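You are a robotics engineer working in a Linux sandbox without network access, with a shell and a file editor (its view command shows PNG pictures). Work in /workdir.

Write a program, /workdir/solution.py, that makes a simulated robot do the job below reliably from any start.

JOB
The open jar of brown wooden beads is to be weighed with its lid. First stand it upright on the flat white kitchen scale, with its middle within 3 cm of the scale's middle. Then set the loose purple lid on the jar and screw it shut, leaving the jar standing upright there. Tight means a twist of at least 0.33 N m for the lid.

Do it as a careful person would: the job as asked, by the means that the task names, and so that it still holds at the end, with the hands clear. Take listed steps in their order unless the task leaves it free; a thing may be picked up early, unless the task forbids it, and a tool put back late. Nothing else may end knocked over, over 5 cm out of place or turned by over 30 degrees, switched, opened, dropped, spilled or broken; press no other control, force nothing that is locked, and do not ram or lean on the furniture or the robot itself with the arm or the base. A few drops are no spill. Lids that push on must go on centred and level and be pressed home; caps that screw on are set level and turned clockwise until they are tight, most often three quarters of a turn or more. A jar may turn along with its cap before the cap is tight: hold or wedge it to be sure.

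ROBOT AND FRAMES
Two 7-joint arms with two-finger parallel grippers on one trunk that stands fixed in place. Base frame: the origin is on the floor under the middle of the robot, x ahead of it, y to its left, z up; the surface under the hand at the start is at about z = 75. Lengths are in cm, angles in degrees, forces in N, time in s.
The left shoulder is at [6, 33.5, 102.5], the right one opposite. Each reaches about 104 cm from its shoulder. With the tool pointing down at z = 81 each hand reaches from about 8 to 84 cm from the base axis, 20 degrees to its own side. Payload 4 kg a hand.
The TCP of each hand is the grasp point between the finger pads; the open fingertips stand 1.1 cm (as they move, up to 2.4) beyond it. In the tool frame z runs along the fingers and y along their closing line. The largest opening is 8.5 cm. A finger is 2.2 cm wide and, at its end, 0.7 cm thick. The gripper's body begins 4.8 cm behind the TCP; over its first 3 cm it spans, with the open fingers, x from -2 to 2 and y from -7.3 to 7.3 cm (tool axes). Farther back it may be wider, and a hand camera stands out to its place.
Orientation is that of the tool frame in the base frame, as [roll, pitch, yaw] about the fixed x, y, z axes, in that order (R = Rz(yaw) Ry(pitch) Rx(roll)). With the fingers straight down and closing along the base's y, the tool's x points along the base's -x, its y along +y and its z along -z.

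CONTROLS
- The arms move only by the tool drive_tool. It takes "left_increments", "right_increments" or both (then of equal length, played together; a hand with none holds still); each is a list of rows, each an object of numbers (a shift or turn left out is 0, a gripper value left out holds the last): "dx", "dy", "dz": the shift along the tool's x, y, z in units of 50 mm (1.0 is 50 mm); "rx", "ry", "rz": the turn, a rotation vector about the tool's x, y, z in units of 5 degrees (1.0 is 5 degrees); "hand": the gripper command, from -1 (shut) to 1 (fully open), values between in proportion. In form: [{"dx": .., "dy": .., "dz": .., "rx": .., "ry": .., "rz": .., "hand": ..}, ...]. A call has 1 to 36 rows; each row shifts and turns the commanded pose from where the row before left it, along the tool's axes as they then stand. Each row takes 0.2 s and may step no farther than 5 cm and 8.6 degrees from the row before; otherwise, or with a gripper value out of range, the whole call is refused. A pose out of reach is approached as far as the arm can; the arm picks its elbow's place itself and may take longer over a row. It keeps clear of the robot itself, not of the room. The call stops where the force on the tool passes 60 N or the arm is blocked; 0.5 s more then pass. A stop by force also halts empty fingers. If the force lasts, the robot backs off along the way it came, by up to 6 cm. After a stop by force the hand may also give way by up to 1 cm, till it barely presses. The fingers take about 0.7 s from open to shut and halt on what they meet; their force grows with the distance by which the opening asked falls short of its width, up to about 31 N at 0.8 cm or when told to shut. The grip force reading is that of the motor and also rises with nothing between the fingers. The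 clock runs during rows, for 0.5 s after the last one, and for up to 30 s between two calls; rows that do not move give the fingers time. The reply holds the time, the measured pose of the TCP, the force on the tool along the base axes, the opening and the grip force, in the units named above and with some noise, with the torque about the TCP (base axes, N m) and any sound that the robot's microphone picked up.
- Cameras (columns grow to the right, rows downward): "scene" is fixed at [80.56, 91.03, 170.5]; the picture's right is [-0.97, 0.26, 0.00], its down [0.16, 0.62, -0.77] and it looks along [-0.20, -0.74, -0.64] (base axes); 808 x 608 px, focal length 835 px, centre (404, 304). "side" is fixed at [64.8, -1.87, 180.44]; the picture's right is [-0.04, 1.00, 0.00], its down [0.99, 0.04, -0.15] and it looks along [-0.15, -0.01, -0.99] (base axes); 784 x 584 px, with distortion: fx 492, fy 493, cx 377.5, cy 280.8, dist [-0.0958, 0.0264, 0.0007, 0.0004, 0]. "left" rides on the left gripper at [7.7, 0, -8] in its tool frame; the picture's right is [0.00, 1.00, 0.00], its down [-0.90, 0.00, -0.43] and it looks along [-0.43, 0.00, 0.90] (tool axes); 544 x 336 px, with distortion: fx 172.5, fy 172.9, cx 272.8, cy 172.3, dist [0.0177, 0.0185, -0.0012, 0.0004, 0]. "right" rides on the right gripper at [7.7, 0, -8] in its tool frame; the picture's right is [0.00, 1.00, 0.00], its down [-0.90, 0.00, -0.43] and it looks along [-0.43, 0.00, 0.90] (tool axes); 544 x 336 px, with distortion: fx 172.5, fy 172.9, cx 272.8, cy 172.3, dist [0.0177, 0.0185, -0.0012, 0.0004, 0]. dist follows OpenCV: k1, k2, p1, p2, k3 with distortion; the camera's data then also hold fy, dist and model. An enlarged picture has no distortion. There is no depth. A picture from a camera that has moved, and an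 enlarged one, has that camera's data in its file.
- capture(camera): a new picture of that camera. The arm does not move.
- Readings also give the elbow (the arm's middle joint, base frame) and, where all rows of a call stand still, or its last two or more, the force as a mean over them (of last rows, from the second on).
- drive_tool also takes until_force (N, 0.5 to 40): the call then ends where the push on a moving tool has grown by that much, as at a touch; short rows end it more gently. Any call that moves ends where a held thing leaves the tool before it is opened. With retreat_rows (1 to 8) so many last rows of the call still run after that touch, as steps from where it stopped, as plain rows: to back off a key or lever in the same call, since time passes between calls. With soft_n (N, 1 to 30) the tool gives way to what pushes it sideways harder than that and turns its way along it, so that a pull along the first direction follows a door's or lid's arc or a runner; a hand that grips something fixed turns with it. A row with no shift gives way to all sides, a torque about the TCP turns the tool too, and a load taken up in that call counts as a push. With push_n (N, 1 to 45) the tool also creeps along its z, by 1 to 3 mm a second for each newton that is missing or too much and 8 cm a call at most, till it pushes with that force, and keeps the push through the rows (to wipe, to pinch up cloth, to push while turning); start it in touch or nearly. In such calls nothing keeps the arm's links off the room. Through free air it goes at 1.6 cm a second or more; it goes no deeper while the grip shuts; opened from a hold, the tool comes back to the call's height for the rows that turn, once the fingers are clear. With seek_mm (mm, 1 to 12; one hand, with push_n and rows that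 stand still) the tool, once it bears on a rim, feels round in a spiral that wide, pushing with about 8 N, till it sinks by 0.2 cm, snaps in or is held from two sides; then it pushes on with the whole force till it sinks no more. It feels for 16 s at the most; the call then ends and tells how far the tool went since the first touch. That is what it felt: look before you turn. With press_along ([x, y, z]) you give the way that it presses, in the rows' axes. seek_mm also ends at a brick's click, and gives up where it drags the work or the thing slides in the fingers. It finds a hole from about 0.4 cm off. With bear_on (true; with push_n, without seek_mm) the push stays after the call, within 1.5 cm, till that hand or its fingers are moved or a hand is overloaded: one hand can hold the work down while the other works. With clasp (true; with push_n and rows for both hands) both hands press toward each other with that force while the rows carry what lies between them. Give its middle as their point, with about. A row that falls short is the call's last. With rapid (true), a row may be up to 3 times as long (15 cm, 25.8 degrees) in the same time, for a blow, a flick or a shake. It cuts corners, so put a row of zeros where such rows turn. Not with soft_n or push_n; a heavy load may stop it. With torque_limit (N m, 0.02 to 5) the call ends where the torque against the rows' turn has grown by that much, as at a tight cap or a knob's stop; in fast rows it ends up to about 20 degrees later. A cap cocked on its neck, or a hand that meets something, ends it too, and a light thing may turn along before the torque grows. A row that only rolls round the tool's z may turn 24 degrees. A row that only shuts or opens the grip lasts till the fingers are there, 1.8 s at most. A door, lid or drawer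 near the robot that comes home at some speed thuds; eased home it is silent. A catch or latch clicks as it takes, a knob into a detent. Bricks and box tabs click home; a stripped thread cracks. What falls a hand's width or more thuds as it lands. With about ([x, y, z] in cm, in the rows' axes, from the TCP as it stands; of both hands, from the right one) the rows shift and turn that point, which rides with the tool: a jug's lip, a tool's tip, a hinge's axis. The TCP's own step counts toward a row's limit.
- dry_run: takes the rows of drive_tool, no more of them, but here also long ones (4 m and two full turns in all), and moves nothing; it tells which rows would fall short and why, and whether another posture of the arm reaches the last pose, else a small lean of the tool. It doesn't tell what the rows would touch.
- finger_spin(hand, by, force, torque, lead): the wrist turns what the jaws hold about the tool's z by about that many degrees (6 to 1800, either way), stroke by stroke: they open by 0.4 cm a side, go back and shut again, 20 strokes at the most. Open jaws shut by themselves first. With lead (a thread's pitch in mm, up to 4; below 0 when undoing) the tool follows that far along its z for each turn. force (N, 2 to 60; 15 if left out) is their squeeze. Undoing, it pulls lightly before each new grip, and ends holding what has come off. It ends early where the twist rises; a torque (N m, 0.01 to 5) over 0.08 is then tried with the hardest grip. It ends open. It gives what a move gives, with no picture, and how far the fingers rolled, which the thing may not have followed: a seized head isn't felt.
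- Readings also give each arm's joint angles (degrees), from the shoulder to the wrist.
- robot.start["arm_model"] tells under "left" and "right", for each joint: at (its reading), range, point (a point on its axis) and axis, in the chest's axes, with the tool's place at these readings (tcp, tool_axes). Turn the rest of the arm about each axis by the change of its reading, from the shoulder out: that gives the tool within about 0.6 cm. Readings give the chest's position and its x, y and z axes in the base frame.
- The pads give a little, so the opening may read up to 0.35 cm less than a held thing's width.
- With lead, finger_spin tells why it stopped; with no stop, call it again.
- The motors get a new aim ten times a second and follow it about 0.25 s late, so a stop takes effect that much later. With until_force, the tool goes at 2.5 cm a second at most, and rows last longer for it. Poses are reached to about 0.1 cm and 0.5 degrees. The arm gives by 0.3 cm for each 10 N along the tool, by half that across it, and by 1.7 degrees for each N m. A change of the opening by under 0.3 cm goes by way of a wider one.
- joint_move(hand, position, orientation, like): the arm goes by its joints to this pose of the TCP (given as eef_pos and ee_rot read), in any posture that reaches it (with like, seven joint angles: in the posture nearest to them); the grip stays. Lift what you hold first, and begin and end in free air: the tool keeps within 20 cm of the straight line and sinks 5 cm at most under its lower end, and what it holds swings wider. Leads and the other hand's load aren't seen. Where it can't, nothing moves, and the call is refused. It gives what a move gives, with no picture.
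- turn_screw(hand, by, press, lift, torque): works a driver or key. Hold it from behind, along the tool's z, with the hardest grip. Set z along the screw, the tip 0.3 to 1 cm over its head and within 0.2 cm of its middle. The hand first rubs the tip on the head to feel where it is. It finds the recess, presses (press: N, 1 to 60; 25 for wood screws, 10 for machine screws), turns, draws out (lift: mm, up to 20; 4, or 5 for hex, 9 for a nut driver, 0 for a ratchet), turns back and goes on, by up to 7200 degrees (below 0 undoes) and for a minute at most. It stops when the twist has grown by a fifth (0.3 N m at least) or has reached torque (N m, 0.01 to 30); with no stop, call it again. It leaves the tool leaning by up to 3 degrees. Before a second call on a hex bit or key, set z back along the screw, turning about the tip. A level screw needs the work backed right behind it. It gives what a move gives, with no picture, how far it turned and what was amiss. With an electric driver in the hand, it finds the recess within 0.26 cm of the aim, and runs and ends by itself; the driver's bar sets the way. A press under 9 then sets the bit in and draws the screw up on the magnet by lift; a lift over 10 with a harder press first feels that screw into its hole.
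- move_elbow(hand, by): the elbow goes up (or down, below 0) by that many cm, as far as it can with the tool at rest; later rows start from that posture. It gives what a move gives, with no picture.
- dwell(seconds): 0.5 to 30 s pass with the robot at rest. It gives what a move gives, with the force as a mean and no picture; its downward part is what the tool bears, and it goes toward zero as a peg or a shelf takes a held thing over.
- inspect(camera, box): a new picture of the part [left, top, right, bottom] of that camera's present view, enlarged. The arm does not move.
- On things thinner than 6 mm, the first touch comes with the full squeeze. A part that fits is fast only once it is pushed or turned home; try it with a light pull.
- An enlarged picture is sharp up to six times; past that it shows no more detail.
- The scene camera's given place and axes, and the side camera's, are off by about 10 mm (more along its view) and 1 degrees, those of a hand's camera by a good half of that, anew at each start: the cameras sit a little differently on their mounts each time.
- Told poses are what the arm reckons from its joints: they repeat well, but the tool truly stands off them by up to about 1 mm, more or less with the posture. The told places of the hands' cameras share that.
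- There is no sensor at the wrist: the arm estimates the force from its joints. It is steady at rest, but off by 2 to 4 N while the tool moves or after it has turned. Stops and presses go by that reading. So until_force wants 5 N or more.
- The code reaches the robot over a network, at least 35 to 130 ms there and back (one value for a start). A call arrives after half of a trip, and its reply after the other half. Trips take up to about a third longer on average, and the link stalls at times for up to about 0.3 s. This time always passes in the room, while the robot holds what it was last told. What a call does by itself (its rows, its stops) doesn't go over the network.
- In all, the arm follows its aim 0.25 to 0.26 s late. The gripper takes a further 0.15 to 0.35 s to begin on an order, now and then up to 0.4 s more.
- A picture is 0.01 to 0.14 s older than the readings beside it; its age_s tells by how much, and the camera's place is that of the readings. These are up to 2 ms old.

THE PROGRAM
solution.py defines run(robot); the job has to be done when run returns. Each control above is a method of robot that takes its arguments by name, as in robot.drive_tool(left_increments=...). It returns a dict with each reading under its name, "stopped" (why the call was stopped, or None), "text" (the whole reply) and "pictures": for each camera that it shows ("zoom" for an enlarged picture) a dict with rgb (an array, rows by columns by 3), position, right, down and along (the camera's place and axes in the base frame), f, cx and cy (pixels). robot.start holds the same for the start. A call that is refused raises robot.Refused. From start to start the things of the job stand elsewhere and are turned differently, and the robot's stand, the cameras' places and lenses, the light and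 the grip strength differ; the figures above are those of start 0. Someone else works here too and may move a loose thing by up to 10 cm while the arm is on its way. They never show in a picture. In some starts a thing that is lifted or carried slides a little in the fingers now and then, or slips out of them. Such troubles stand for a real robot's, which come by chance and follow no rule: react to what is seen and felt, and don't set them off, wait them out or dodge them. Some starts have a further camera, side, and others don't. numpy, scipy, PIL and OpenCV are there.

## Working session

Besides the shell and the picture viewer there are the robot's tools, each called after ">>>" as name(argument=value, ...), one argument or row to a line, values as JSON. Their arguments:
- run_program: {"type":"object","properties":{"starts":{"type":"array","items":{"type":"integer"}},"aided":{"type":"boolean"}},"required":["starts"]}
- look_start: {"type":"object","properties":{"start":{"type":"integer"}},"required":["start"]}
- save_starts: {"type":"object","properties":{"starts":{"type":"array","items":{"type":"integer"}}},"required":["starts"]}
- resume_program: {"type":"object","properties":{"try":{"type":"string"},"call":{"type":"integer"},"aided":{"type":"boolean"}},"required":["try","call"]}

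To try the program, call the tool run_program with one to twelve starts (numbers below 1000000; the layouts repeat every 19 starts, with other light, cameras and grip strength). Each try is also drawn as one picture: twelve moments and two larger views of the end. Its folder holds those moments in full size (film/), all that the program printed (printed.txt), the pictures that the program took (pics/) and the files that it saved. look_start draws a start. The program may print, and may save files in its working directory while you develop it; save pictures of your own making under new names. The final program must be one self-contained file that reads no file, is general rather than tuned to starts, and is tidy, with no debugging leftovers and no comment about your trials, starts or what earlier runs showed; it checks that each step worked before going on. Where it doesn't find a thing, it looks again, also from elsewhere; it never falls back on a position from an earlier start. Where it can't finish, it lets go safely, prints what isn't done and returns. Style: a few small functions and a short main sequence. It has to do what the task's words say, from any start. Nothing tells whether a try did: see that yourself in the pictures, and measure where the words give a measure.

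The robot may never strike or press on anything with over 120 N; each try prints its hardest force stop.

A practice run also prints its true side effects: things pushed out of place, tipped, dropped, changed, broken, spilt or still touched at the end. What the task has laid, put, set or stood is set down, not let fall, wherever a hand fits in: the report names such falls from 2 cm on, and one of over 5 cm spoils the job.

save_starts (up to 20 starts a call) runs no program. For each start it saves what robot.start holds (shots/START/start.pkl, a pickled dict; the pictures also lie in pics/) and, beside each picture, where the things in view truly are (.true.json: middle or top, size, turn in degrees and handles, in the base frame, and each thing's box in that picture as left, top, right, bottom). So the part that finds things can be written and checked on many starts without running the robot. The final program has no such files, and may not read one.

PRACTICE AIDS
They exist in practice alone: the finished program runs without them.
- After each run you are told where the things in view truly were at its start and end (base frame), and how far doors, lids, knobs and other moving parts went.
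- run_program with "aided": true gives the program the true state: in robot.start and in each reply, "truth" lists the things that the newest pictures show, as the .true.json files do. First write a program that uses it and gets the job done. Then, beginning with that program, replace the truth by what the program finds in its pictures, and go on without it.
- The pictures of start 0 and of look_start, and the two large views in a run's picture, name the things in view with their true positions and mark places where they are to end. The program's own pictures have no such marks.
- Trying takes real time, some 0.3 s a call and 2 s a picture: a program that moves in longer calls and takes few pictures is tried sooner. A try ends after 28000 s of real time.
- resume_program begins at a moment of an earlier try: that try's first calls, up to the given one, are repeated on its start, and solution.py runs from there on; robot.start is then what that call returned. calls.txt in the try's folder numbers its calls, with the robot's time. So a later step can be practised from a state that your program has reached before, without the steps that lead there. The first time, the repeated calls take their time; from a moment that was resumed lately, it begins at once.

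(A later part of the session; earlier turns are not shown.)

>>> run_program(
  starts=[0,2,3,6,7,12],
  aided=true,
)

```text
start 0: the program ran to its end; ended at 227 s after 184 calls; force stops 0; side effects: none; picture: runs/010_start0/film.png
truly, at the start (base frame, cm): bead jar middle [42.9, -4.8, 79.6], turned 62.0 degrees; kitchen scale middle [83.0, 6.0, 75.9], turned -86.0 degrees; winder crank middle [60.3, 24.5, 80.2], turned to 0.0 degrees (shut 0.0, open 360.0); lid middle [58.0, 0.0, 75.7], turned -90.0 degrees; winder spool middle [70.4, 24.5, 80.7], turned to 0.0 degrees (shut 0.0, open 360.0); index card middle [73.0, -15.0, 75.1], turned -85.0 degrees; kitchen scale tare button middle [74.8, -0.1, 76.9], slid to -0.0 (shut 0.0, open 0.2)
truly, at the end (base frame, cm): bead jar middle [83.2, 6.0, 81.4], turned 48.0 degrees; kitchen scale middle [83.0, 6.0, 75.9], turned -86.0 degrees; index card middle [73.0, -15.0, 75.1], turned -85.0 degrees; kitchen scale tare button middle [74.8, -0.1, 76.9], slid to -0.0 (shut 0.0, open 0.2); lid middle [83.2, 6.0, 85.7], turned -41.0 degrees; rubber stamp middle [88.0, -18.0, 78.9], turned -82.0 degrees; winder crank middle [60.3, 24.5, 80.2], turned to 0.0 degrees (shut 0.0, open 360.0); winder spool middle [70.4, 24.5, 80.7], turned to 0.0 degrees (shut 0.0, open 360.0); glue pot switch middle [99.4, -10.0, 77.0], turned to 12.0 degrees (shut 12.0, open -12.0); left bead box latch middle [71.5, -39.2, 75.6], turned to 70.0 degrees (shut 0.0, open 70.0); glue pot middle [106.0, -10.0, 77.8], turned -90.0 degrees; bead box lid middle [75.7, -46.7, 76.1], turned to 184.0 degrees (shut 0.0, open 184.0); ink pad middle [110.0, -31.0, 75.8], turned -90.0 degrees; right bead box latch middle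 [67.3, -48.3, 75.6], turned to 70.0 degrees (shut 0.0, open 70.0); elastic cord hank middle [95.3, -47.1, 75.5], turned -90.0 degrees
truly, parts that move: winder crank turns from 0 (shut) to 360 (open) degrees: 0 at the start, 0 to 0 on the way, 0 at the end; winder spool turns from 0 (shut) to 360 (open) degrees: 0 at the start, 0 to 0 on the way, 0 at the end; kitchen scale tare button slides from 0 (shut) to 2 (open) mm: -0 at the start, -0 to -0 on the way, -0 at the end; left bead box latch turns from 0 (shut) to 70 (open) degrees: 70 at the start, 70 to 70 on the way, 70 at the end; right bead box latch turns from 0 (shut) to 70 (open) degrees: 70 at the start, 70 to 70 on the way, 70 at the end; glue pot switch turns from 12 (shut) to -12 (open) degrees: 12 at the start, 12 to 12 on the way, 12 at the end; bead box lid turns from 0 (shut) to 184 (open) degrees: 184 at the start, 184 to 184 on the way, 184 at the end; desk lamp switch slides from 0 (shut) to 2 (open) mm: -0 at the start, -0 to -0 on the way, -0 at the end
87.71] az -66.3 lean 35.0 w 6.28 0.0 F [4.7, 2.5, -3.0] q [0, 74, -44, 28, 14, 63, 55]  
      t208 l [82.8   6.11 87.78] az -22.1 lean 34.9 w 6.28 0.1 F [3.0, 1.3, -0.4] q [13, 57, -14, 57, 16, 32, -6]  
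      t209 l [82.81  6.17 87.77] az -22.0 lean 34.9 w 5.04 30.8 F [3.7, 1.1, 0.2] q [13, 57, -13, 57, 16, 32, -6]  
      t210 r [83.1   5.68 81.87] az 65.0 lean 79.8 w 5.8 31.0 F [1.4, -0.3, -0.2] q [8, 82, -5, 49, 78, -55, -46]  
      t211 l [82.85  6.19 87.77] az -24.0 lean 34.9 w 5.04 29.9 F [4.1, 1.0, 1.4] q [12, 57, -15, 57, 16, 32, -3]  
   # turned 300 twist 0.30 0.01 0.08 [1.3, 0.3, 0.5]
      t212 l [82.89  6.19 87.8 ] az -26.5 lean 34.9 w 5.04 31.0 F [4.8, 1.4, 0.6] q [10, 58, -18, 57, 16, 33, 1]  
   # turned 302 twist 0.35 0.05 -0.09 [1.1, 0.3, 0.4]
      t213 l [82.85  6.2  87.79] az -28.7 lean 34.9 w 5.04 30.8 F [6.1, 1.4, 0.0] q [9, 58, -20, 56, 16, 33, 4]  
   # turned 305 twist 0.35 0.03 -0.01 [-0.3, -0.3, 1.0]
      t214 l [82.9   6.19 87.79] az -31.2 lean 34.9 w 5.04 30.8 F [2.8, -0.3, -0.9] q [7, 59, -22, 56, 16, 34, 8]  
   # turned 307 twist 0.47 0.31 -0.1 [0.7, -0.7, 1.2]
      t215 l [82.87  6.23 87.79] az -33.7 lean 35.0 w 5.04 30.0 F [4.7, 2.1, -1.9] q [5, 60, -26, 55, 18, 35, 10]  
   # turned 310 twist 0.47 0.26 -0.22 [-1.2, -0.6, 2.1]
      t216 l [82.89  6.22 87.79] az -36.1 lean 35.0 w 5.04 30.4 F [4.5, 1.4, -2.4] q [4, 61, -28, 54, 18, 36, 13]  
   # turned 312 twist 0.58 0.42 -0.33 [-1.2, -0.8, 2.0]
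The lid is tight after 312 degrees, at 0.58 N m.
      t217 l [82.85  6.19 87.75] az -37.1 lean 35.0 w 7.04 0.1 F [4.0, 0.0, -2.2] q [4, 61, -29, 54, 18, 36, 15]  
      t219 l [82.81  6.2  95.8 ] az -37.1 lean 35.0 w 7.04 0.0 F [5.1, 0.0, -0.6] q [4, 57, -30, 47, 16, 47, 15]  
      t221 r [83.12  5.68 81.88] az 65.0 lean 79.8 w 8.53 0.1 F [0.6, 0.3, 0.9] q [8, 82, -5, 49, 78, -55, -46]  
      t223 r [79.78 -1.4  83.3 ] az 65.0 lean 79.8 w 8.53 0.0 F [-0.4, 0.5, -0.8] q [1, 76, -5, 64, 78, -61, -38]  
      t224 r [ 75.53 -10.45  91.31] az 65.0 lean 79.8 w 8.53 0.1 F [0.5, 0.2, 0.9] q [-7, 63, -4, 79, 83, -67, -38]  
      t227 l [ 63.45  15.84 104.78] az -21.9 lean 34.9 w 7.04 0.1 F [3.5, 1.3, -2.8] q [-4, 21, -25, 94, 11, 33, -2]  
   # scale near (array([83.  ,  6.25, 76.8 ]), np.float64(3.0), np.float64(0.93))
    look42 left shut jar guess [83.08  6.05 86.24] -> [83.14  6.05 86.14] q1.00 tilt 0.0 TRUE [83.2   6.   86.45] tilt 0
   # end [0.05 0.   1.68] (array([83.  ,  6.25, 76.8 ]), np.float64(3.0), np.float64(0.93))

start 2: the program ran to its end; ended at 214 s after 162 calls; force stops 0; side effects: none; picture: runs/010_start2/film.png
truly, at the start (base frame, cm): bead jar middle [55.6, -28.4, 79.6], turned 152.0 degrees; kitchen scale middle [70.6, 9.4, 75.9], turned 167.0 degrees; lid middle [53.0, 5.0, 75.7], turned -90.0 degrees; winder crank middle [55.3, 29.5, 80.2], turned to 0.0 degrees (shut 0.0, open 360.0); kitchen scale tare button middle [67.1, 19.0, 76.9], slid to -0.0 (shut 0.0, open 0.2); winder spool middle [65.4, 29.5, 80.7], turned to 0.0 degrees (shut 0.0, open 360.0); index card middle [68.0, -10.0, 75.1], turned -85.0 degrees; right bead box latch middle [62.2, -43.4, 75.6], turned to 70.0 degrees (shut 0.0, open 70.0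); left bead box latch middle [66.4, -34.2, 75.6], turned to 70.0 degrees (shut 0.0, open 70.0)
truly, at the end (base frame, cm): bead jar middle [71.3, 9.3, 81.4], turned 140.0 degrees; kitchen scale middle [70.6, 9.4, 75.9], turned 167.0 degrees; index card middle [68.0, -10.0, 75.1], turned -85.0 degrees; lid middle [71.3, 9.3, 85.7], turned 5.0 degrees; rubber stamp middle [83.0, -13.0, 78.9], turned -82.0 degrees; winder crank middle [55.3, 29.5, 80.2], turned to 0.0 degrees (shut 0.0, open 360.0); winder spool middle [65.4, 29.5, 80.7], turned to 0.0 degrees (shut 0.0, open 360.0); kitchen scale tare button middle [67.1, 19.0, 76.9], slid to -0.0 (shut 0.0, open 0.2); left bead box latch middle [66.4, -34.2, 75.6], turned to 70.0 degrees (shut 0.0, open 70.0); glue pot switch middle [94.4, -5.0, 77.0], turned to 12.0 degrees (shut 12.0, open -12.0); bead box lid middle [70.7, -41.7, 76.1], turned to 184.0 degrees (shut 0.0, open 184.0); right bead box latch middle [62.2, -43.4, 75.6], turned to 70.0 degrees (shut 0.0, open 70.0); glue pot middle [101.0, -5.0, 77.8], turned -90.0 degrees
truly, parts that move: winder crank turns from 0 (shut) to 360 (open) degrees: 0 at the start, 0 to 0 on the way, 0 at the end; kitchen scale tare button slides from 0 (shut) to 2 (open) mm: -0 at the start, -0 to -0 on the way, -0 at the end; winder spool turns from 0 (shut) to 360 (open) degrees: 0 at the start, 0 to 0 on the way, 0 at the end; right bead box latch turns from 0 (shut) to 70 (open) degrees: 70 at the start, 70 to 70 on the way, 70 at the end; left bead box latch turns from 0 (shut) to 70 (open) degrees: 70 at the start, 70 to 70 on the way, 70 at the end; bead box lid turns from 0 (shut) to 184 (open) degrees: 184 at the start, 184 to 184 on the way, 184 at the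 end; glue pot switch turns from 12 (shut) to -12 (open) degrees: 12 at the start, 12 to 12 on the way, 12 at the end; desk lamp switch slides from 0 (shut) to 2 (open) mm: -0 at the start, -0 to -0 on the way, -0 at the end
      t192 l [71.    9.62 87.52] az -22.0 lean 35.1 w 5.05 20.7 F [-0.8, -2.3, -0.5] q [8, 43, -17, 90, 36, 15, -28]  
      t193 r [71.31  9.29 81.98] az 64.7 lean 79.7 w 5.8 20.5 F [1.0, 0.0, -0.6] q [7, 74, -15, 80, 63, -54, -16]  
      t194 l [71.04  9.66 87.52] az -29.9 lean 35.1 w 5.05 20.8 F [-2.0, -3.2, 3.3] q [0, 46, -28, 89, 37, 17, -17]  
   # turned 248 twist 0.12 0.59 0.04 [1.2, -0.1, -0.2]
      t197 l [71.1   9.72 87.51] az -37.4 lean 35.0 w 5.05 20.3 F [-1.4, -2.8, -0.1] q [-8, 49, -38, 87, 38, 21, -6]  
   # turned 256 twist 0.30 0.57 -0.21 [2.2, 0.8, 0.0]
      t198 l [71.14  9.69 87.52] az -39.7 lean 35.0 w 5.05 20.5 F [0.0, -2.2, -0.1] q [-10, 51, -41, 86, 38, 23, -2]  
   # turned 258 twist 0.36 0.52 -0.18 [3.1, 0.0, 0.4]
      t199 l [71.1   9.71 87.54] az -42.2 lean 34.9 w 5.05 20.5 F [-1.2, -5.0, -1.2] q [-11, 52, -43, 85, 38, 24, 2]  
   # turned 261 twist 0.36 0.77 -0.13 [3.0, 1.0, 1.5]
      t200 l [71.17  9.73 87.57] az -44.8 lean 34.8 w 5.05 20.6 F [-1.9, -5.1, -2.4] q [-13, 53, -46, 84, 38, 26, 5]  
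   # turned 263 twist 0.48 0.71 -0.23 [3.2, 1.3, 1.8]
      t201 l [71.2   9.74 87.56] az -47.0 lean 34.8 w 5.05 20.1 F [-3.5, -2.5, -4.2] q [-15, 55, -50, 82, 40, 28, 7]  
   # turned 266 twist 0.48 0.68 -0.22 [3.3, 1.3, 2.0]
      t202 l [71.19  9.75 87.56] az -49.3 lean 34.8 w 5.05 20.7 F [-2.8, -1.1, -2.2] q [-16, 57, -52, 81, 40, 30, 11]  
   # turned 268 twist 0.59 0.69 -0.3 [2.4, 0.5, 2.9]
The lid is tight after 268 degrees, at 0.59 N m.
      t204 l [71.17  9.74 87.55] az -50.4 lean 35.0 w 7.04 0.1 F [-1.9, -0.8, 0.5] q [-16, 57, -52, 81, 40, 30, 12]  
      t206 l [71.21  9.76 95.59] az -50.4 lean 35.0 w 7.04 0.0 F [0.0, -0.7, 0.9] q [-17, 52, -57, 76, 35, 40, 15]  
      t207 r [71.3   9.28 81.98] az 64.7 lean 79.7 w 8.53 0.1 F [1.8, 0.7, 0.4] q [7, 74, -15, 80, 63, -54, -16]  
      t209 r [67.93  2.15 83.46] az 64.7 lean 79.7 w 8.53 0.1 F [1.6, 1.6, -0.8] q [0, 69, -14, 92, 66, -60, -12]  
      t211 r [63.67 -6.85 91.45] az 64.7 lean 79.7 w 8.53 0.0 F [0.2, 0.8, -1.1] q [-10, 56, -11, 106, 74, -65, -16]  
      t214 l [ 51.75  18.82 104.8 ] az -21.8 lean 35.0 w 7.04 0.1 F [-1.4, 0.1, -0.2] q [-44, 10, -66, 113, 15, 29, -8]  
   # scale near (array([70.5 ,  9.25, 76.8 ]), np.float64(78.0), np.float64(0.8))
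    look40 left shut jar guess [71.35  9.33 86.34] -> [71.31  9.29 86.3 ] q1.00 tilt 0.0 TRUE [71.3   9.3  86.45] tilt 0
   # end [-0.04 -0.04  1.74] (array([70.5 ,  9.25, 76.8 ]), np.float64(78.0), np.float64(0.8))

start 3: the program crashed; ended at 92 s after 82 calls; force stops 0; side effects: none; picture: runs/010_start3/film.png
truly, at the start (base frame, cm): bead jar middle [52.8, -38.4, 79.6], turned 43.0 degrees; kitchen scale middle [73.0, 6.0, 75.9], turned -86.0 degrees; lid middle [48.0, 0.0, 75.7], turned -90.0 degrees; right bead box latch middle [57.3, -48.3, 75.6], turned to 70.0 degrees (shut 0.0, open 70.0); left bead box latch middle [61.5, -39.2, 75.6], turned to 70.0 degrees (shut 0.0, open 70.0); bead box lid middle [65.7, -46.7, 76.1], turned to 184.0 degrees (shut 0.0, open 184.0); winder crank middle [50.3, 24.5, 80.2], turned to 0.0 degrees (shut 0.0, open 360.0); kitchen scale tare button middle [64.8, -0.1, 76.9], slid to -0.0 (shut 0.0, open 0.2); index card middle [63.0, -15.0, 75.1], turned -85.0 degrees; winder spool middle [60.4, 24.5, 80.7], turned to 0.0 degrees (shut 0.0, open 360.0); bead box middle [78.2, -52.4, 76.0], turned -115.0 degrees
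truly, at the end (base frame, cm): bead jar middle [72.9, 6.3, 81.4], turned 43.0 degrees; kitchen scale middle [73.0, 6.0, 75.9], turned -86.0 degrees; lid middle [46.9, 0.1, 75.7], turned -91.0 degrees; index card middle [63.0, -15.0, 75.1], turned -85.0 degrees; kitchen scale tare button middle [64.8, -0.1, 76.9], slid to -0.0 (shut 0.0, open 0.2); rubber stamp middle [78.0, -18.0, 78.9], turned -82.0 degrees; winder crank middle [50.3, 24.5, 80.2], turned to 0.0 degrees (shut 0.0, open 360.0); winder spool middle [60.4, 24.5, 80.7], turned to 0.0 degrees (shut 0.0, open 360.0); glue pot switch middle [89.4, -10.0, 77.0], turned to 12.0 degrees (shut 12.0, open -12.0); left bead box latch middle [61.5, -39.2, 75.6], turned to 70.0 degrees (shut 0.0, open 70.0); glue pot middle [96.0, -10.0, 77.8], turned -90.0 degrees; bead box lid middle [65.7, -46.7, 76.1], turned to 184.0 degrees (shut 0.0, open 184.0); right bead box latch middle [57.3, -48.3, 75.6], turned to 70.0 degrees (shut 0.0, open 70.0); ink pad middle [100.0, -31.0, 75.8], turned -90.0 degrees
truly, parts that move: right bead box latch turns from 0 (shut) to 70 (open) degrees: 70 at the start, 70 to 70 on the way, 70 at the end; left bead box latch turns from 0 (shut) to 70 (open) degrees: 70 at the start, 70 to 70 on the way, 70 at the end; bead box lid turns from 0 (shut) to 184 (open) degrees: 184 at the start, 184 to 184 on the way, 184 at the end; winder crank turns from 0 (shut) to 360 (open) degrees: 0 at the start, 0 to 0 on the way, 0 at the end; kitchen scale tare button slides from 0 (shut) to 2 (open) mm: -0 at the start, -0 to -0 on the way, -0 at the end; winder spool turns from 0 (shut) to 360 (open) degrees: 0 at the start, 0 to 0 on the way, 0 at the end; glue pot switch turns from 12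 (shut) to -12 (open) degrees: 12 at the start, 12 to 12 on the way, 12 at the end; desk lamp switch slides from 0 (shut) to 2 (open) mm: -0 at the start, -0 to -0 on the way, -0 at the end
ess [48.03  0.02 76.32] -> [48.02  0.01 76.26] q1.00 tilt 0.0 TRUE [48.   0.  76.5] tilt 0
      t84 l [47.59  0.16 78.52] az -22.1 lean 34.7 w 7.03 0.1 F [1.8, 0.1, -2.3] q [72, 46, 37, 124, 31, -18, -62]  
      t87 l [47.58  0.2  77.01] az -22.0 lean 34.6 w 7.03 0.4 F [0.1, -0.8, 0.0] q [72, 49, 37, 124, 29, -20, -61] stopped in row 14 (left hand): the force on the tool changed by as much as was asked; the commanded pose now lies on the row's line, as far along as the tool got stopped in row 14 (left hand): the force on the tool changed by as much as was asked; the commanded pose now lies on the row's line, as far along as the tool got
   # touch [ 0.05 -0.01 -0.33]
      t88 l [47.59  0.23 77.59] az -22.1 lean 34.7 w 7.03 0.1 F [0.0, -1.1, -0.1] q [72, 48, 37, 124, 30, -20, -61]  
      t90 l [47.59  0.23 77.58] az -22.1 lean 34.7 w 5.08 31.4 F [0.0, -0.6, 0.0] q [72, 48, 37, 124, 30, -20, -61]  
    look33 left lid guess [48.02  0.01 76.26] -> [48.09  0.05 76.23] q0.99 tilt 0.0 TRUE [48.   0.1 76.5] tilt 0
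      t92 l [47.59  0.1  84.99] az -22.1 lean 34.9 w 0.0 25.6 F [-0.8, -0.4, 0.1] q [68, 34, 31, 122, 34, -6, -60] stopped in row 8 (left hand): the held thing left the tool; the commanded pose is now the measured one stopped in row 8 (left hand): the held thing left the tool; the commanded pose is now the measured one
Traceback (most recent call last):
  File "solution.py", line 606, in run
    close_jar(cell, jar, lid, scale)
    ~~~~~~~~~^^^^^^^^^^^^^^^^^^^^^^^
  File "solution.py", line 584, in close_jar
    jar = set_lid(cell, pick_lid(cell, lid, scale), jar, scale)
  File "solution.py", line 533, in set_lid
    grip = carry_lid(left, grip, np.array([*left.place_of(grip)[:2], (jar + beside)[2]]))
  File "solution.py", line 521, in carry_lid
    left.move(*upright_pose(grip, goal, hand_axes(LID_AZIMUTH, LID_LEAN)), step=1.2, within=within)
    ~~~~~~~~~^^^^^^^^^^^^^^^^^^^^^^^^^^^^^^^^^^^^^^^^^^^^^^^^^^^^^^^^^^^^^^^^^^^^^^^^^^^^^^^^^^^^^^
  File "solution.py", line 274, in move
    raise Setback(f'the {self.side} hand did not get to its place: {stopped or "out of reach"}')
<run_path>.Setback: the left hand did not get to its place: stopped in row 8 (left hand): the held thing left the tool; the commanded pose is now the measured one

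start 6: the program ran to its end; ended at 218 s after 169 calls; force stops 0; side effects: none; picture: runs/010_start6/film.png
truly, at the start (base frame, cm): bead jar middle [35.9, -5.5, 79.6], turned 6.0 degrees; kitchen scale middle [63.0, 9.8, 75.9], turned -4.0 degrees; left bead box latch middle [61.4, -34.2, 75.6], turned to 70.0 degrees (shut 0.0, open 70.0); winder crank middle [50.3, 29.5, 80.2], turned to 0.0 degrees (shut 0.0, open 360.0); right bead box latch middle [57.2, -43.4, 75.6], turned to 70.0 degrees (shut 0.0, open 70.0); index card middle [63.0, -10.0, 75.1], turned -85.0 degrees; bead box lid middle [65.7, -41.7, 76.1], turned to 184.0 degrees (shut 0.0, open 184.0); winder spool middle [60.4, 29.5, 80.7], turned to 0.0 degrees (shut 0.0, open 360.0); lid middle [48.0, 5.0, 75.7], turned -90.0 degrees; rubber stamp middle [78.0, -13.0, 78.9], turned -82.0 degrees; kitchen scale tare button middle [68.0, 0.9, 76.9], slid to -0.0 (shut 0.0, open 0.2)
truly, at the end (base frame, cm): bead jar middle [63.6, 9.3, 81.4], turned -40.0 degrees; kitchen scale middle [63.0, 9.8, 75.9], turned -4.0 degrees; index card middle [63.0, -10.0, 75.1], turned -85.0 degrees; lid middle [63.6, 9.3, 85.7], turned 5.0 degrees; kitchen scale tare button middle [68.0, 0.9, 76.9], slid to -0.0 (shut 0.0, open 0.2); rubber stamp middle [78.0, -13.0, 78.9], turned -82.0 degrees; winder crank middle [50.3, 29.5, 80.2], turned to 0.0 degrees (shut 0.0, open 360.0); winder spool middle [60.4, 29.5, 80.7], turned to 0.0 degrees (shut 0.0, open 360.0); left bead box latch middle [61.4, -34.2, 75.6], turned to 70.0 degrees (shut 0.0, open 70.0); glue pot switch middle [89.4, -5.0, 77.0], turned to 12.0 degrees (shut 12.0, open -12.0); bead box lid middle [65.7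, -41.7, 76.1], turned to 184.0 degrees (shut 0.0, open 184.0); right bead box latch middle [57.2, -43.4, 75.6], turned to 70.0 degrees (shut 0.0, open 70.0); glue pot middle [96.0, -5.0, 77.8], turned -90.0 degrees
truly, parts that move: left bead box latch turns from 0 (shut) to 70 (open) degrees: 70 at the start, 70 to 70 on the way, 70 at the end; winder crank turns from 0 (shut) to 360 (open) degrees: 0 at the start, 0 to 0 on the way, 0 at the end; right bead box latch turns from 0 (shut) to 70 (open) degrees: 70 at the start, 70 to 70 on the way, 70 at the end; bead box lid turns from 0 (shut) to 184 (open) degrees: 184 at the start, 184 to 184 on the way, 184 at the end; winder spool turns from 0 (shut) to 360 (open) degrees: 0 at the start, 0 to 0 on the way, 0 at the end; kitchen scale tare button slides from 0 (shut) to 2 (open) mm: -0 at the start, -0 to -0 on the way, -0 at the end; glue pot switch turns from 12 (shut) to -12 (open) degrees: 12 at the start, 12 to 12 on the way, 12 at the end; desk lamp switch slides from 0 (shut) to 2 (open) mm: -0 at the start, -0 to -0 on the way, -0 at the end
, 42, 15, 90, 120, -49, -75]  
   # turned 240 twist 0.00 -0.24 -0.11 [-0.9, -0.5, 0.8]
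      t193 l [63.5   9.7  87.61] az -70.1 lean 34.9 w 6.32 0.1 F [-1.3, 0.2, -0.7] q [16, 42, 15, 89, 120, -49, -75]  
      t196 l [63.26  9.4  87.52] az -21.8 lean 35.0 w 6.32 0.0 F [0.3, -0.2, 0.5] q [39, 36, 25, 106, 107, -15, -113]  
      t198 l [63.27  9.44 87.57] az -21.8 lean 35.0 w 4.99 40.7 F [0.2, -0.1, 1.4] q [39, 36, 25, 106, 107, -15, -113]  
      t199 r [63.42  8.98 81.91] az 65.0 lean 79.9 w 5.77 40.1 F [1.0, -1.1, 1.5] q [8, 70, -14, 97, 54, -61, -3]  
      t200 l [63.31  9.49 87.56] az -29.4 lean 35.0 w 4.99 40.6 F [-0.8, -0.1, 0.0] q [32, 36, 20, 105, 105, -18, -102]  
   # turned 248 twist 0.18 -0.03 0.22 [1.1, -1.0, 1.0]
      t201 l [63.29  9.56 87.54] az -37.0 lean 35.0 w 4.99 40.3 F [0.2, 0.5, -0.3] q [28, 36, 18, 104, 106, -23, -94]  
   # turned 256 twist 0.29 0.1 -0.28 [-1.0, -0.3, 1.4]
      t202 l [63.34  9.56 87.53] az -39.5 lean 35.0 w 4.99 40.7 F [0.2, -0.3, 0.0] q [27, 36, 17, 103, 107, -25, -92]  
   # turned 258 twist 0.35 0.06 -0.43 [-1.0, 0.7, 2.0]
      t203 l [63.32  9.56 87.53] az -41.8 lean 35.0 w 4.99 40.3 F [1.6, 0.5, -0.3] q [26, 37, 17, 103, 107, -27, -90]  
   # turned 261 twist 0.47 0.05 -0.41 [-1.3, 0.6, 1.7]
      t204 l [63.37  9.56 87.54] az -44.3 lean 35.0 w 4.99 40.1 F [-0.9, 0.0, 0.2] q [25, 37, 17, 102, 109, -29, -89]  
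   # turned 263 twist 0.53 0.38 -0.57 [-0.7, 0.6, 1.3]
The lid is tight after 263 degrees, at 0.53 N m.
      t206 l [63.33  9.56 87.53] az -45.4 lean 35.0 w 6.99 0.1 F [-0.3, 0.5, -1.3] q [24, 37, 16, 102, 109, -30, -88]  
      t208 l [63.31  9.59 95.45] az -45.3 lean 35.0 w 6.99 0.1 F [-0.4, 0.8, -1.0] q [30, 31, 25, 97, 123, -38, -104]  
      t209 r [63.42  8.98 81.9 ] az 65.0 lean 79.9 w 8.53 0.0 F [0.4, -0.7, 1.5] q [8, 70, -14, 97, 54, -61, -3]  
      t212 r [60.13  1.87 83.36] az 65.0 lean 79.9 w 8.53 0.0 F [-0.5, -0.4, 0.6] q [1, 67, -13, 108, 60, -67, 1]  
      t213 r [55.89 -7.24 91.3 ] az 65.0 lean 79.9 w 8.53 0.1 F [0.0, 0.0, 0.4] q [-10, 54, -10, 120, 71, -70, -4]  
      t218 l [ 44.27  18.18 104.89] az -21.8 lean 35.1 w 6.99 0.1 F [0.9, 0.1, 0.1] q [9, -6, -10, 123, 175, -28, -174]  
   # scale near (array([63.25,  9.75, 76.8 ]), np.float64(87.0), np.float64(0.82))
    look44 left shut jar guess [63.57  9.31 86.35] -> [63.58  9.26 86.32] q0.98 tilt 0.0 TRUE [63.6   9.3  86.45] tilt 0
   # end [ 0.   -0.05  1.75] (array([63.25,  9.75, 76.8 ]), np.float64(87.0), np.float64(0.82))

start 7: the program ran to its end; ended at 206 s after 158 calls; force stops 0; side effects: none; picture: runs/010_start7/film.png
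truly, at the start (base frame, cm): bead jar middle [50.6, -4.4, 79.6], turned -167.0 degrees; kitchen scale middle [78.0, 11.0, 75.9], turned -86.0 degrees; winder crank middle [55.3, 29.5, 80.2], turned to 0.0 degrees (shut 0.0, open 360.0); winder spool middle [65.4, 29.5, 80.7], turned to 0.0 degrees (shut 0.0, open 360.0); lid middle [53.0, 5.0, 75.7], turned -90.0 degrees; kitchen scale tare button middle [69.8, 4.9, 76.9], slid to -0.0 (shut 0.0, open 0.2); index card middle [68.0, -10.0, 75.1], turned -85.0 degrees; left bead box latch middle [66.4, -34.2, 75.6], turned to 70.0 degrees (shut 0.0, open 70.0)
truly, at the end (base frame, cm): bead jar middle [79.5, 10.7, 81.4], turned 169.0 degrees; kitchen scale middle [78.0, 11.0, 75.9], turned -86.0 degrees; index card middle [68.0, -10.0, 75.1], turned -85.0 degrees; kitchen scale tare button middle [69.8, 4.9, 76.9], slid to -0.0 (shut 0.0, open 0.2); rubber stamp middle [83.0, -13.0, 78.9], turned -82.0 degrees; lid middle [79.5, 10.7, 85.7], turned 10.0 degrees; winder spool middle [65.4, 29.5, 80.7], turned to 0.0 degrees (shut 0.0, open 360.0); winder crank middle [55.3, 29.5, 80.2], turned to 0.0 degrees (shut 0.0, open 360.0); glue pot switch middle [94.4, -5.0, 77.0], turned to 12.0 degrees (shut 12.0, open -12.0); left bead box latch middle [66.4, -34.2, 75.6], turned to 70.0 degrees (shut 0.0, open 70.0); glue pot middle [101.0, -5.0, 77.8], turned -90.0 degrees; bead box lid middle [70.7, -41.7, 76.1], turned to 184.0 degrees (shut 0.0, open 184.0); ink pad middle [105.0, -26.0, 75.8], turned -90.0 degrees; right bead box latch middle [62.2, -43.4, 75.6], turned to 70.0 degrees (shut 0.0, open 70.0); elastic cord hank middle [90.2, -42.1, 75.5], turned -90.0 degrees
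truly, parts that move: winder crank turns from 0 (shut) to 360 (open) degrees: 0 at the start, 0 to 0 on the way, 0 at the end; winder spool turns from 0 (shut) to 360 (open) degrees: 0 at the start, 0 to 0 on the way, 0 at the end; kitchen scale tare button slides from 0 (shut) to 2 (open) mm: -0 at the start, -0 to -0 on the way, -0 at the end; left bead box latch turns from 0 (shut) to 70 (open) degrees: 70 at the start, 70 to 70 on the way, 70 at the end; right bead box latch turns from 0 (shut) to 70 (open) degrees: 70 at the start, 70 to 70 on the way, 70 at the end; bead box lid turns from 0 (shut) to 184 (open) degrees: 184 at the start, 184 to 184 on the way, 184 at the end; glue pot switch turns from 12 (shut) to -12 (open) degrees: 12 at the start, 12 to 12 on the way, 12 at the end; desk lamp switch slides from 0 (shut) to 2 (open) mm: -0 at the start, -0 to -0 on the way, -0 at the end
54] az -69.8 lean 34.6 w 5.02 24.3 F [1.5, 0.5, -0.4] q [-8, 70, -48, 42, 15, 60, 59]  
   # turned 240 twist -0.06 0.23 0.2 [0.4, -0.6, 0.1]
      t182 l [79.32 11.18 87.67] az -69.9 lean 34.6 w 6.34 0.0 F [1.3, 0.1, -0.2] q [-9, 69, -48, 42, 15, 60, 58]  
      t184 l [79.07 10.89 87.46] az -21.7 lean 34.9 w 6.34 0.0 F [0.8, 0.2, -0.8] q [8, 51, -14, 72, 15, 24, -4]  
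      t186 l [79.07 10.92 87.47] az -21.8 lean 34.9 w 5.05 24.3 F [1.1, -0.2, -0.2] q [8, 51, -14, 72, 15, 24, -4]  
      t187 r [78.95  9.54 81.91] az 65.1 lean 80.1 w 5.81 25.0 F [-0.1, -0.1, 2.0] q [13, 79, -2, 60, 67, -56, -37]  
      t188 l [79.12 10.98 87.44] az -29.5 lean 34.9 w 5.05 24.8 F [0.9, 0.1, 0.6] q [2, 53, -23, 70, 16, 26, 7]  
   # turned 248 twist 0.12 0.2 -0.06 [0.0, 0.3, 1.9]
      t190 l [79.19 11.03 87.46] az -37.1 lean 34.9 w 5.05 24.7 F [1.4, -0.4, 0.1] q [-3, 56, -30, 68, 16, 30, 17]  
   # turned 256 twist 0.35 0.31 -0.16 [0.9, -0.2, 1.4]
      t191 l [79.22 11.05 87.45] az -39.5 lean 34.9 w 5.05 24.6 F [1.3, -0.6, -0.3] q [-5, 56, -32, 66, 16, 31, 20]  
   # turned 258 twist 0.41 0.34 -0.3 [1.3, 1.8, 0.8]
      t192 l [79.22 11.03 87.45] az -41.9 lean 35.0 w 5.05 24.3 F [2.6, 0.7, 1.6] q [-6, 58, -34, 66, 17, 32, 24]  
   # turned 261 twist 0.41 0.33 -0.34 [1.0, 1.5, 0.2]
      t193 l [79.21 11.   87.45] az -44.3 lean 35.0 w 5.05 24.3 F [3.2, 1.2, 0.6] q [-7, 58, -36, 64, 17, 34, 27]  
   # turned 263 twist 0.53 0.43 -0.32 [0.8, 0.8, 0.8]
The lid is tight after 263 degrees, at 0.53 N m.
      t195 l [79.16 10.98 87.43] az -45.3 lean 35.0 w 7.03 0.0 F [2.1, -0.1, -0.5] q [-7, 59, -37, 64, 17, 35, 28]  
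      t197 l [79.23 11.08 95.42] az -45.3 lean 35.0 w 7.03 0.1 F [1.4, 0.9, -1.2] q [-7, 54, -38, 58, 15, 45, 28]  
      t199 r [78.95  9.54 81.92] az 65.1 lean 80.1 w 8.51 0.0 F [2.1, 1.0, -1.4] q [13, 78, -2, 60, 67, -56, -37]  
      t201 r [75.64  2.41 83.3 ] az 65.1 lean 80.1 w 8.51 0.0 F [2.5, 3.0, -0.4] q [7, 73, -2, 74, 68, -63, -30]  
      t203 r [71.39 -6.68 91.31] az 65.0 lean 80.1 w 8.51 0.0 F [0.6, -0.2, 1.7] q [-1, 60, 1, 89, 74, -70, -30]  
      t205 l [ 60.    20.56 104.78] az -22.0 lean 34.8 w 7.03 0.1 F [1.7, 0.1, -0.5] q [-19, 16, -35, 101, 8, 31, 4]  
   # scale near (array([78.25, 11.25, 76.8 ]), np.float64(3.0), np.float64(0.89))
    look39 left shut jar guess [79.44 10.8  86.35] -> [79.56 10.81 86.28] q1.00 tilt 0.0 TRUE [79.5  10.7  86.45] tilt 0
   # end [0.12 0.01 1.72] (array([78.25, 11.25, 76.8 ]), np.float64(3.0), np.float64(0.89))

start 12: the program ran to its end; ended at 218 s after 166 calls; force stops 0; side effects: none; picture: runs/010_start12/film.png
truly, at the start (base frame, cm): bead jar middle [33.3, -10.1, 79.6], turned -49.0 degrees; kitchen scale middle [73.0, 11.0, 75.9], turned -86.0 degrees; lid middle [48.0, 5.0, 75.7], turned -90.0 degrees; winder crank middle [50.3, 29.5, 80.2], turned to 0.0 degrees (shut 0.0, open 360.0); winder spool middle [60.4, 29.5, 80.7], turned to 0.0 degrees (shut 0.0, open 360.0); kitchen scale tare button middle [64.8, 4.9, 76.9], slid to -0.0 (shut 0.0, open 0.2); index card middle [63.0, -10.0, 75.1], turned -85.0 degrees; left bead box latch middle [61.5, -34.2, 75.6], turned to 70.0 degrees (shut 0.0, open 70.0); right bead box latch middle [57.3, -43.3, 75.6], turned to 70.0 degrees (shut 0.0, open 70.0)
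truly, at the end (base frame, cm): bead jar middle [72.9, 11.4, 81.4], turned -87.0 degrees; kitchen scale middle [73.0, 11.0, 75.9], turned -86.0 degrees; index card middle [63.0, -10.0, 75.1], turned -85.0 degrees; kitchen scale tare button middle [64.8, 4.9, 76.9], slid to -0.0 (shut 0.0, open 0.2); lid middle [72.9, 11.4, 85.7], turned 7.0 degrees; rubber stamp middle [78.0, -13.0, 78.9], turned -82.0 degrees; winder crank middle [50.3, 29.5, 80.2], turned to 0.0 degrees (shut 0.0, open 360.0); winder spool middle [60.4, 29.5, 80.7], turned to 0.0 degrees (shut 0.0, open 360.0); glue pot switch middle [89.4, -5.0, 77.0], turned to 12.0 degrees (shut 12.0, open -12.0); left bead box latch middle [61.5, -34.2, 75.6], turned to 70.0 degrees (shut 0.0, open 70.0); glue pot middle [96.0, -5.0, 77.8], turned -90.0 degrees; bead box lid middle [65.7, -41.7, 76.1], turned to 184.0 degrees (shut 0.0, open 184.0); right bead box latch middle [57.3, -43.3, 75.6], turned to 70.0 degrees (shut 0.0, open 70.0); ink pad middle [100.0, -26.0, 75.8], turned -90.0 degrees
truly, parts that move: winder crank turns from 0 (shut) to 360 (open) degrees: 0 at the start, 0 to 0 on the way, 0 at the end; winder spool turns from 0 (shut) to 360 (open) degrees: 0 at the start, 0 to 0 on the way, 0 at the end; kitchen scale tare button slides from 0 (shut) to 2 (open) mm: -0 at the start, -0 to -0 on the way, -0 at the end; left bead box latch turns from 0 (shut) to 70 (open) degrees: 70 at the start, 70 to 70 on the way, 70 at the end; right bead box latch turns from 0 (shut) to 70 (open) degrees: 70 at the start, 70 to 70 on the way, 70 at the end; bead box lid turns from 0 (shut) to 184 (open) degrees: 184 at the start, 184 to 184 on the way, 184 at the end; glue pot switch turns from 12 (shut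) to -12 (open) degrees: 12 at the start, 12 to 12 on the way, 12 at the end; desk lamp switch slides from 0 (shut) to 2 (open) mm: -0 at the start, -0 to -0 on the way, -0 at the end
6, -1.0] q [-20, 69, -66, 65, 36, 51, 44]  
      t196 l [72.63 11.48 87.5 ] az -21.8 lean 35.5 w 6.31 0.1 F [0.3, 0.1, -0.7] q [4, 45, -20, 88, 35, 16, -24]  
      t198 l [72.63 11.51 87.52] az -21.8 lean 35.5 w 5.04 20.9 F [-1.2, -0.3, 0.6] q [4, 45, -20, 88, 35, 16, -24]  
      t200 r [72.4  10.15 82.06] az 65.2 lean 80.0 w 5.96 20.4 F [-2.2, -0.5, -0.3] q [5, 76, -20, 77, 68, -49, -18]  
      t201 l [72.68 11.58 87.53] az -29.7 lean 35.5 w 5.04 21.0 F [0.2, -1.1, 0.8] q [-4, 48, -30, 87, 36, 18, -13]  
   # turned 248 twist 0.12 0.25 -0.25 [-0.6, -1.1, -0.9]
      t202 l [72.72 11.6  87.52] az -37.3 lean 35.4 w 5.04 20.6 F [-1.4, -0.7, -1.4] q [-11, 51, -40, 84, 37, 22, -1]  
   # turned 256 twist 0.30 0.46 -0.18 [-0.3, -1.3, 0.6]
      t203 l [72.75 11.59 87.53] az -39.7 lean 35.4 w 5.04 21.3 F [-0.9, 0.2, 1.5] q [-12, 52, -42, 83, 37, 24, 2]  
   # turned 258 twist 0.41 0.35 -0.35 [0.0, -0.2, 0.7]
      t204 l [72.72 11.62 87.53] az -42.1 lean 35.5 w 5.04 20.9 F [-0.8, -0.4, -0.4] q [-14, 54, -45, 82, 37, 25, 6]  
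   # turned 261 twist 0.41 0.57 -0.59 [-2.7, -0.1, 1.0]
      t206 l [72.77 11.62 87.52] az -44.6 lean 35.4 w 5.04 21.2 F [0.8, 0.3, 1.1] q [-15, 55, -48, 81, 37, 28, 10]  
   # turned 264 twist 0.47 0.45 -0.43 [-2.2, -1.8, 1.0]
      t206 l [72.8  11.64 87.52] az -46.9 lean 35.4 w 5.04 21.1 F [-1.1, 2.0, 1.4] q [-17, 57, -51, 80, 38, 30, 12]  
   # turned 266 twist 0.53 0.51 -0.26 [-1.0, -2.0, 1.0]
The lid is tight after 266 degrees, at 0.53 N m.
      t208 l [72.72 11.59 87.53] az -47.9 lean 35.4 w 7.04 0.0 F [1.3, 1.8, -1.2] q [-17, 58, -52, 80, 38, 30, 13]  
      t210 l [72.76 11.6  95.56] az -47.9 lean 35.4 w 7.04 0.0 F [-0.2, 0.8, -1.8] q [-18, 52, -56, 74, 33, 40, 15]  
      t211 r [72.38 10.14 82.03] az 65.3 lean 79.9 w 8.53 0.0 F [-0.5, -0.2, -0.2] q [5, 76, -20, 77, 68, -49, -18]  
      t213 r [69.08  2.99 83.43] az 65.3 lean 79.9 w 8.53 0.1 F [-0.8, 1.0, 0.7] q [-2, 71, -19, 89, 70, -55, -13]  
      t215 r [64.87 -6.11 91.37] az 65.2 lean 79.9 w 8.53 0.0 F [-0.8, 0.8, 0.6] q [-13, 58, -18, 103, 77, -59, -16]  
      t217 l [ 53.72  20.82 104.81] az -22.1 lean 34.7 w 7.04 0.0 F [-0.5, 1.1, -0.4] q [-45, 13, -64, 110, 16, 30, -5]  
   # scale near (array([73.25, 11.  , 76.8 ]), np.float64(3.0), np.float64(0.92))
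    look42 left shut jar guess [73.07 11.38 86.33] -> [73.13 11.32 86.29] q0.99 tilt 0.0 TRUE [72.9  11.4  86.45] tilt 0
   # end [ 0.06 -0.06  1.74] (array([73.25, 11.  , 76.8 ]), np.float64(3.0), np.float64(0.92))
```

```bash
cd /workdir; grep -v '^      t' runs/010_start0/printed.txt | cut -c1-170 | sed -n '1,12p;36,100p'
```

```text
    look1 left lid guess [58.   0.  77.4] -> [58.79 -0.32 76.12] q1.00 tilt 0.0 TRUE [58.   0.  76.5] tilt 0
    look2 right jar guess [43.   -5.25 83.77] -> [43.39 -4.66 82.48] q1.00 tilt 0.0 TRUE [42.9  -4.8  82.87] tilt 0
   # scale (array([83.25,  6.  , 76.8 ]), np.float64(3.0), np.float64(0.88))
   # scale near (array([82.5 ,  6.75, 76.8 ]), np.float64(3.0), np.float64(0.9))
    look3 right jar guess [43.39 -4.66 82.48] -> [43.05 -4.65 82.3 ] q0.77 tilt 0.0 TRUE [42.9  -4.8  82.87] tilt 0
    look4 right jar guess [43.05 -4.65 82.3 ] -> [43.07 -4.61 82.27] q0.79 tilt 3.6 TRUE [42.9  -4.8  82.87] tilt 0
    look5 right jar guess [43.07 -4.61 82.27] -> [43.08 -4.52 82.39] q0.81 tilt 0.0 TRUE [42.9  -4.8  82.87] tilt 0
    look6 right jar guess [43.08 -4.52 82.39] -> [43.23 -4.51 82.33] q0.81 tilt 4.6 TRUE [43.1  -4.8  82.87] tilt 0
    look7 right jar guess [43.23 -4.51 85.13] -> [43.24 -4.48 85.12] q0.82 tilt 4.5 | [43.24 -4.48 85.11] q0.79 tilt 4.5 TRUE [43.   -4.8  85.67] tilt 0
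   # scale near (array([82.5 ,  6.75, 76.8 ]), np.float64(3.0), np.float64(0.9))
    look8 right jar guess [46.85 -4.84 85.12] -> [46.83 -5.   85.01] q0.83 tilt 4.8 | [46.83 -5.   85.01] q0.82 tilt 4.8 | [47.78 -4.36 82.96] q0.49 tilt 36.0 TRUE [46.6 
    look9 right jar guess [50.46 -5.21 85.12] -> [50.51 -5.17 85.1 ] q0.72 tilt 4.5 | [50.51 -5.17 85.1 ] q0.70 tilt 4.4 TRUE [50.3  -5.4  85.67] tilt 0
    look29 left jar guess [82.62  6.5  84.05] -> [82.62  6.46 84.08] q1.00 tilt 0.0 TRUE [83.1   6.   84.67] tilt 0
   # calibration [ 0.21 -0.54 -0.22] [ 0.04 -0.02  0.3 ] [83.01  6.04 84.42] [-0.02  0.    0.1   0.01 -0.01 -0.04 -0.01 -0.01 -0.01  0.01  0.    0.01  0.01 -0.01 -0.02 -0
    look30 left lid guess [58.79 -0.32 76.12] -> [57.94  0.05 76.33] q1.00 tilt 0.0 TRUE [58.   0.  76.5] tilt 0
    look31 left lid guess [57.94  0.05 76.33] -> [57.91  0.04 76.28] q1.00 tilt 0.0 TRUE [58.   0.  76.5] tilt 0
    look32 left lid guess [57.91  0.04 76.28] -> [57.93  0.04 76.22] q1.00 tilt 0.0 TRUE [58.   0.  76.5] tilt 0
   # touch [ 0.02 -0.08 -0.34]
    look33 left lid guess [57.93  0.04 76.22] -> [57.89 -0.03 76.18] q1.00 tilt 0.0 TRUE [58.   0.  76.5] tilt 0
    look34 left lid guess [57.95 -0.03 88.86] -> [57.93  0.03 88.8 ] q1.00 tilt 0.0 TRUE [58.   0.  89.2] tilt 0
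    look35 left lid guess [76.06  8.83 88.8 ] -> [76.07  8.81 88.77] q1.00 tilt 0.0 TRUE [76.2  8.8 89.2] tilt 0
    look36 right jar guess [83.01  6.04 84.42] -> [83.4   6.32 84.08] q0.97 tilt 0.0 TRUE [83.1   6.   84.67] tilt 0
    look37 right jar guess [83.4   6.32 84.08] -> [83.41  6.3  84.25] q0.92 tilt 1.3 TRUE [83.1   6.   84.67] tilt 0
    look38 right jar guess [83.41  6.3  84.25] -> [83.44  6.35 84.24] q0.87 tilt 0.0 TRUE [83.1   6.   84.67] tilt 0
    look39 right jar guess [83.44  6.35 84.24] -> [83.54  6.29 84.31] q0.89 tilt 0.9 TRUE [83.2   6.   84.67] tilt 0
    look40 left jar guess [83.01  6.04 84.42] -> [83.08  6.05 84.46] q1.00 tilt 0.0 TRUE [83.2   6.   84.67] tilt 0
    look41 left lid guess [83.14  6.05 87.89] -> [83.04  6.07 87.94] q1.00 tilt 0.0 TRUE [83.1  6.1 88.3] tilt 1
   # before lowering [-0.04  0.02  3.47]
   # gap 0.7346665649435238 [ 0.03 -0.03  2.23]
   # turned 8 twist 0.00 -0.19 0.04 [-1.0, -0.5, 0.4]
   # turned 16 twist 0.00 -0.18 0.08 [-1.0, -0.7, 0.3]
   # turned 24 twist 0.00 -0.37 0.08 [-0.8, -0.6, 0.3]
   # turned 32 twist -0.06 -0.26 0.02 [-1.2, -0.6, 0.4]
   # turned 40 twist -0.06 -0.46 0.04 [-0.8, -0.2, 0.2]
   # turned 44 twist 0.00 -0.39 0.03 [-0.7, 0.2, 0.7]
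   # turned 52 twist 0.06 -0.36 0.04 [-0.3, -0.1, 0.4]
   # turned 60 twist 0.06 -0.1 0.24 [0.3, -1.3, 1.1]
   # turned 68 twist 0.06 -0.26 0.16 [-1.4, -1.8, 1.9]
   # turned 76 twist -0.00 -0.35 0.16 [-1.7, -2.0, 1.6]
   # turned 84 twist -0.01 -0.15 0.05 [-2.4, -0.6, 1.7]
   # turned 88 twist -0.01 -0.27 -0.03 [-2.9, -0.8, 1.4]
   # turned 96 twist 0.00 -0.2 0.11 [1.0, 1.4, -0.9]
   # turned 104 twist 0.00 -0.36 0.18 [0.6, 1.6, -1.0]
   # turned 112 twist 0.00 -0.36 0.17 [0.4, 1.5, -0.9]
   # turned 120 twist 0.00 -0.53 0.23 [0.3, 0.8, -0.3]
   # turned 128 twist -0.00 -0.38 0.1 [-2.6, -0.3, 0.1]
   # turned 132 twist 0.05 -0.32 0.1 [-2.5, -0.3, 0.5]
   # turned 140 twist 0.06 -0.28 0.03 [0.3, -0.1, 0.4]
   # turned 148 twist 0.06 -0.3 0.1 [0.7, -0.2, 0.0]
   # turned 156 twist -0.00 -0.34 0.15 [0.5, 0.7, 0.8]
   # turned 164 twist 0.06 -0.32 0.25 [0.5, 0.2, 1.1]
   # turned 172 twist -0.00 -0.48 0.13 [-0.1, 0.4, 1.5]
   # turned 180 twist 0.00 -0.13 0.3 [0.6, -0.7, 0.6]
   # turned 188 twist 0.06 -0.28 0.29 [-0.6, -1.0, 0.3]
   # turned 196 twist 0.06 -0.37 0.31 [0.3, -0.5, 0.9]
   # turned 204 twist 0.06 -0.28 0.25 [-0.4, -0.3, 0.6]
   # turned 212 twist 0.06 -0.28 0.11 [-0.5, -0.3, 1.4]
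   # turned 220 twist -0.00 -0.27 0.11 [-0.1, 0.0, 0.6]
   # turned 228 twist 0.00 -0.27 0.08 [-0.4, 0.2, 0.4]
   # turned 236 twist 0.00 -0.25 0.11 [-0.2, 0.9, 0.0]
   # turned 244 twist 0.00 -0.38 -0.01 [0.2, 1.2, 0.3]
   # turned 252 twist 0.00 -0.42 0.13 [0.6, 1.3, 0.7]
   # turned 260 twist 0.00 -0.4 0.09 [0.7, 1.8, 0.7]
   # turned 268 twist -0.00 -0.31 0.2 [0.4, 0.6, 0.0]
   # turned 276 twist 0.00 -0.2 0.3 [0.9, 0.7, -0.5]
   # turned 284 twist 0.06 -0.27 0.24 [0.8, 0.8, 0.2]
   # turned 292 twist 0.18 -0.22 0.09 [0.6, 0.8, 0.1]
   # turned 297 twist 0.23 -0.26 0.08 [-0.5, 0.0, 0.4]
   # turned 300 twist 0.30 0.01 0.08 [1.3, 0.3, 0.5]
   # turned 302 twist 0.35 0.05 -0.09 [1.1, 0.3, 0.4]
   # turned 305 twist 0.35 0.03 -0.01 [-0.3, -0.3, 1.0]
   # turned 307 twist 0.47 0.31 -0.1 [0.7, -0.7, 1.2]
   # turned 310 twist 0.47 0.26 -0.22 [-1.2, -0.6, 2.1]
   # turned 312 twist 0.58 0.42 -0.33 [-1.2, -0.8, 2.0]
The lid is tight after 312 degrees, at 0.58 N m.
   # scale near (array([83.  ,  6.25, 76.8 ]), np.float64(3.0), np.float64(0.93))
    look42 left shut jar guess [83.08  6.05 86.24] -> [83.14  6.05 86.14] q1.00 tilt 0.0 TRUE [83.2   6.   86.45] tilt 0
```

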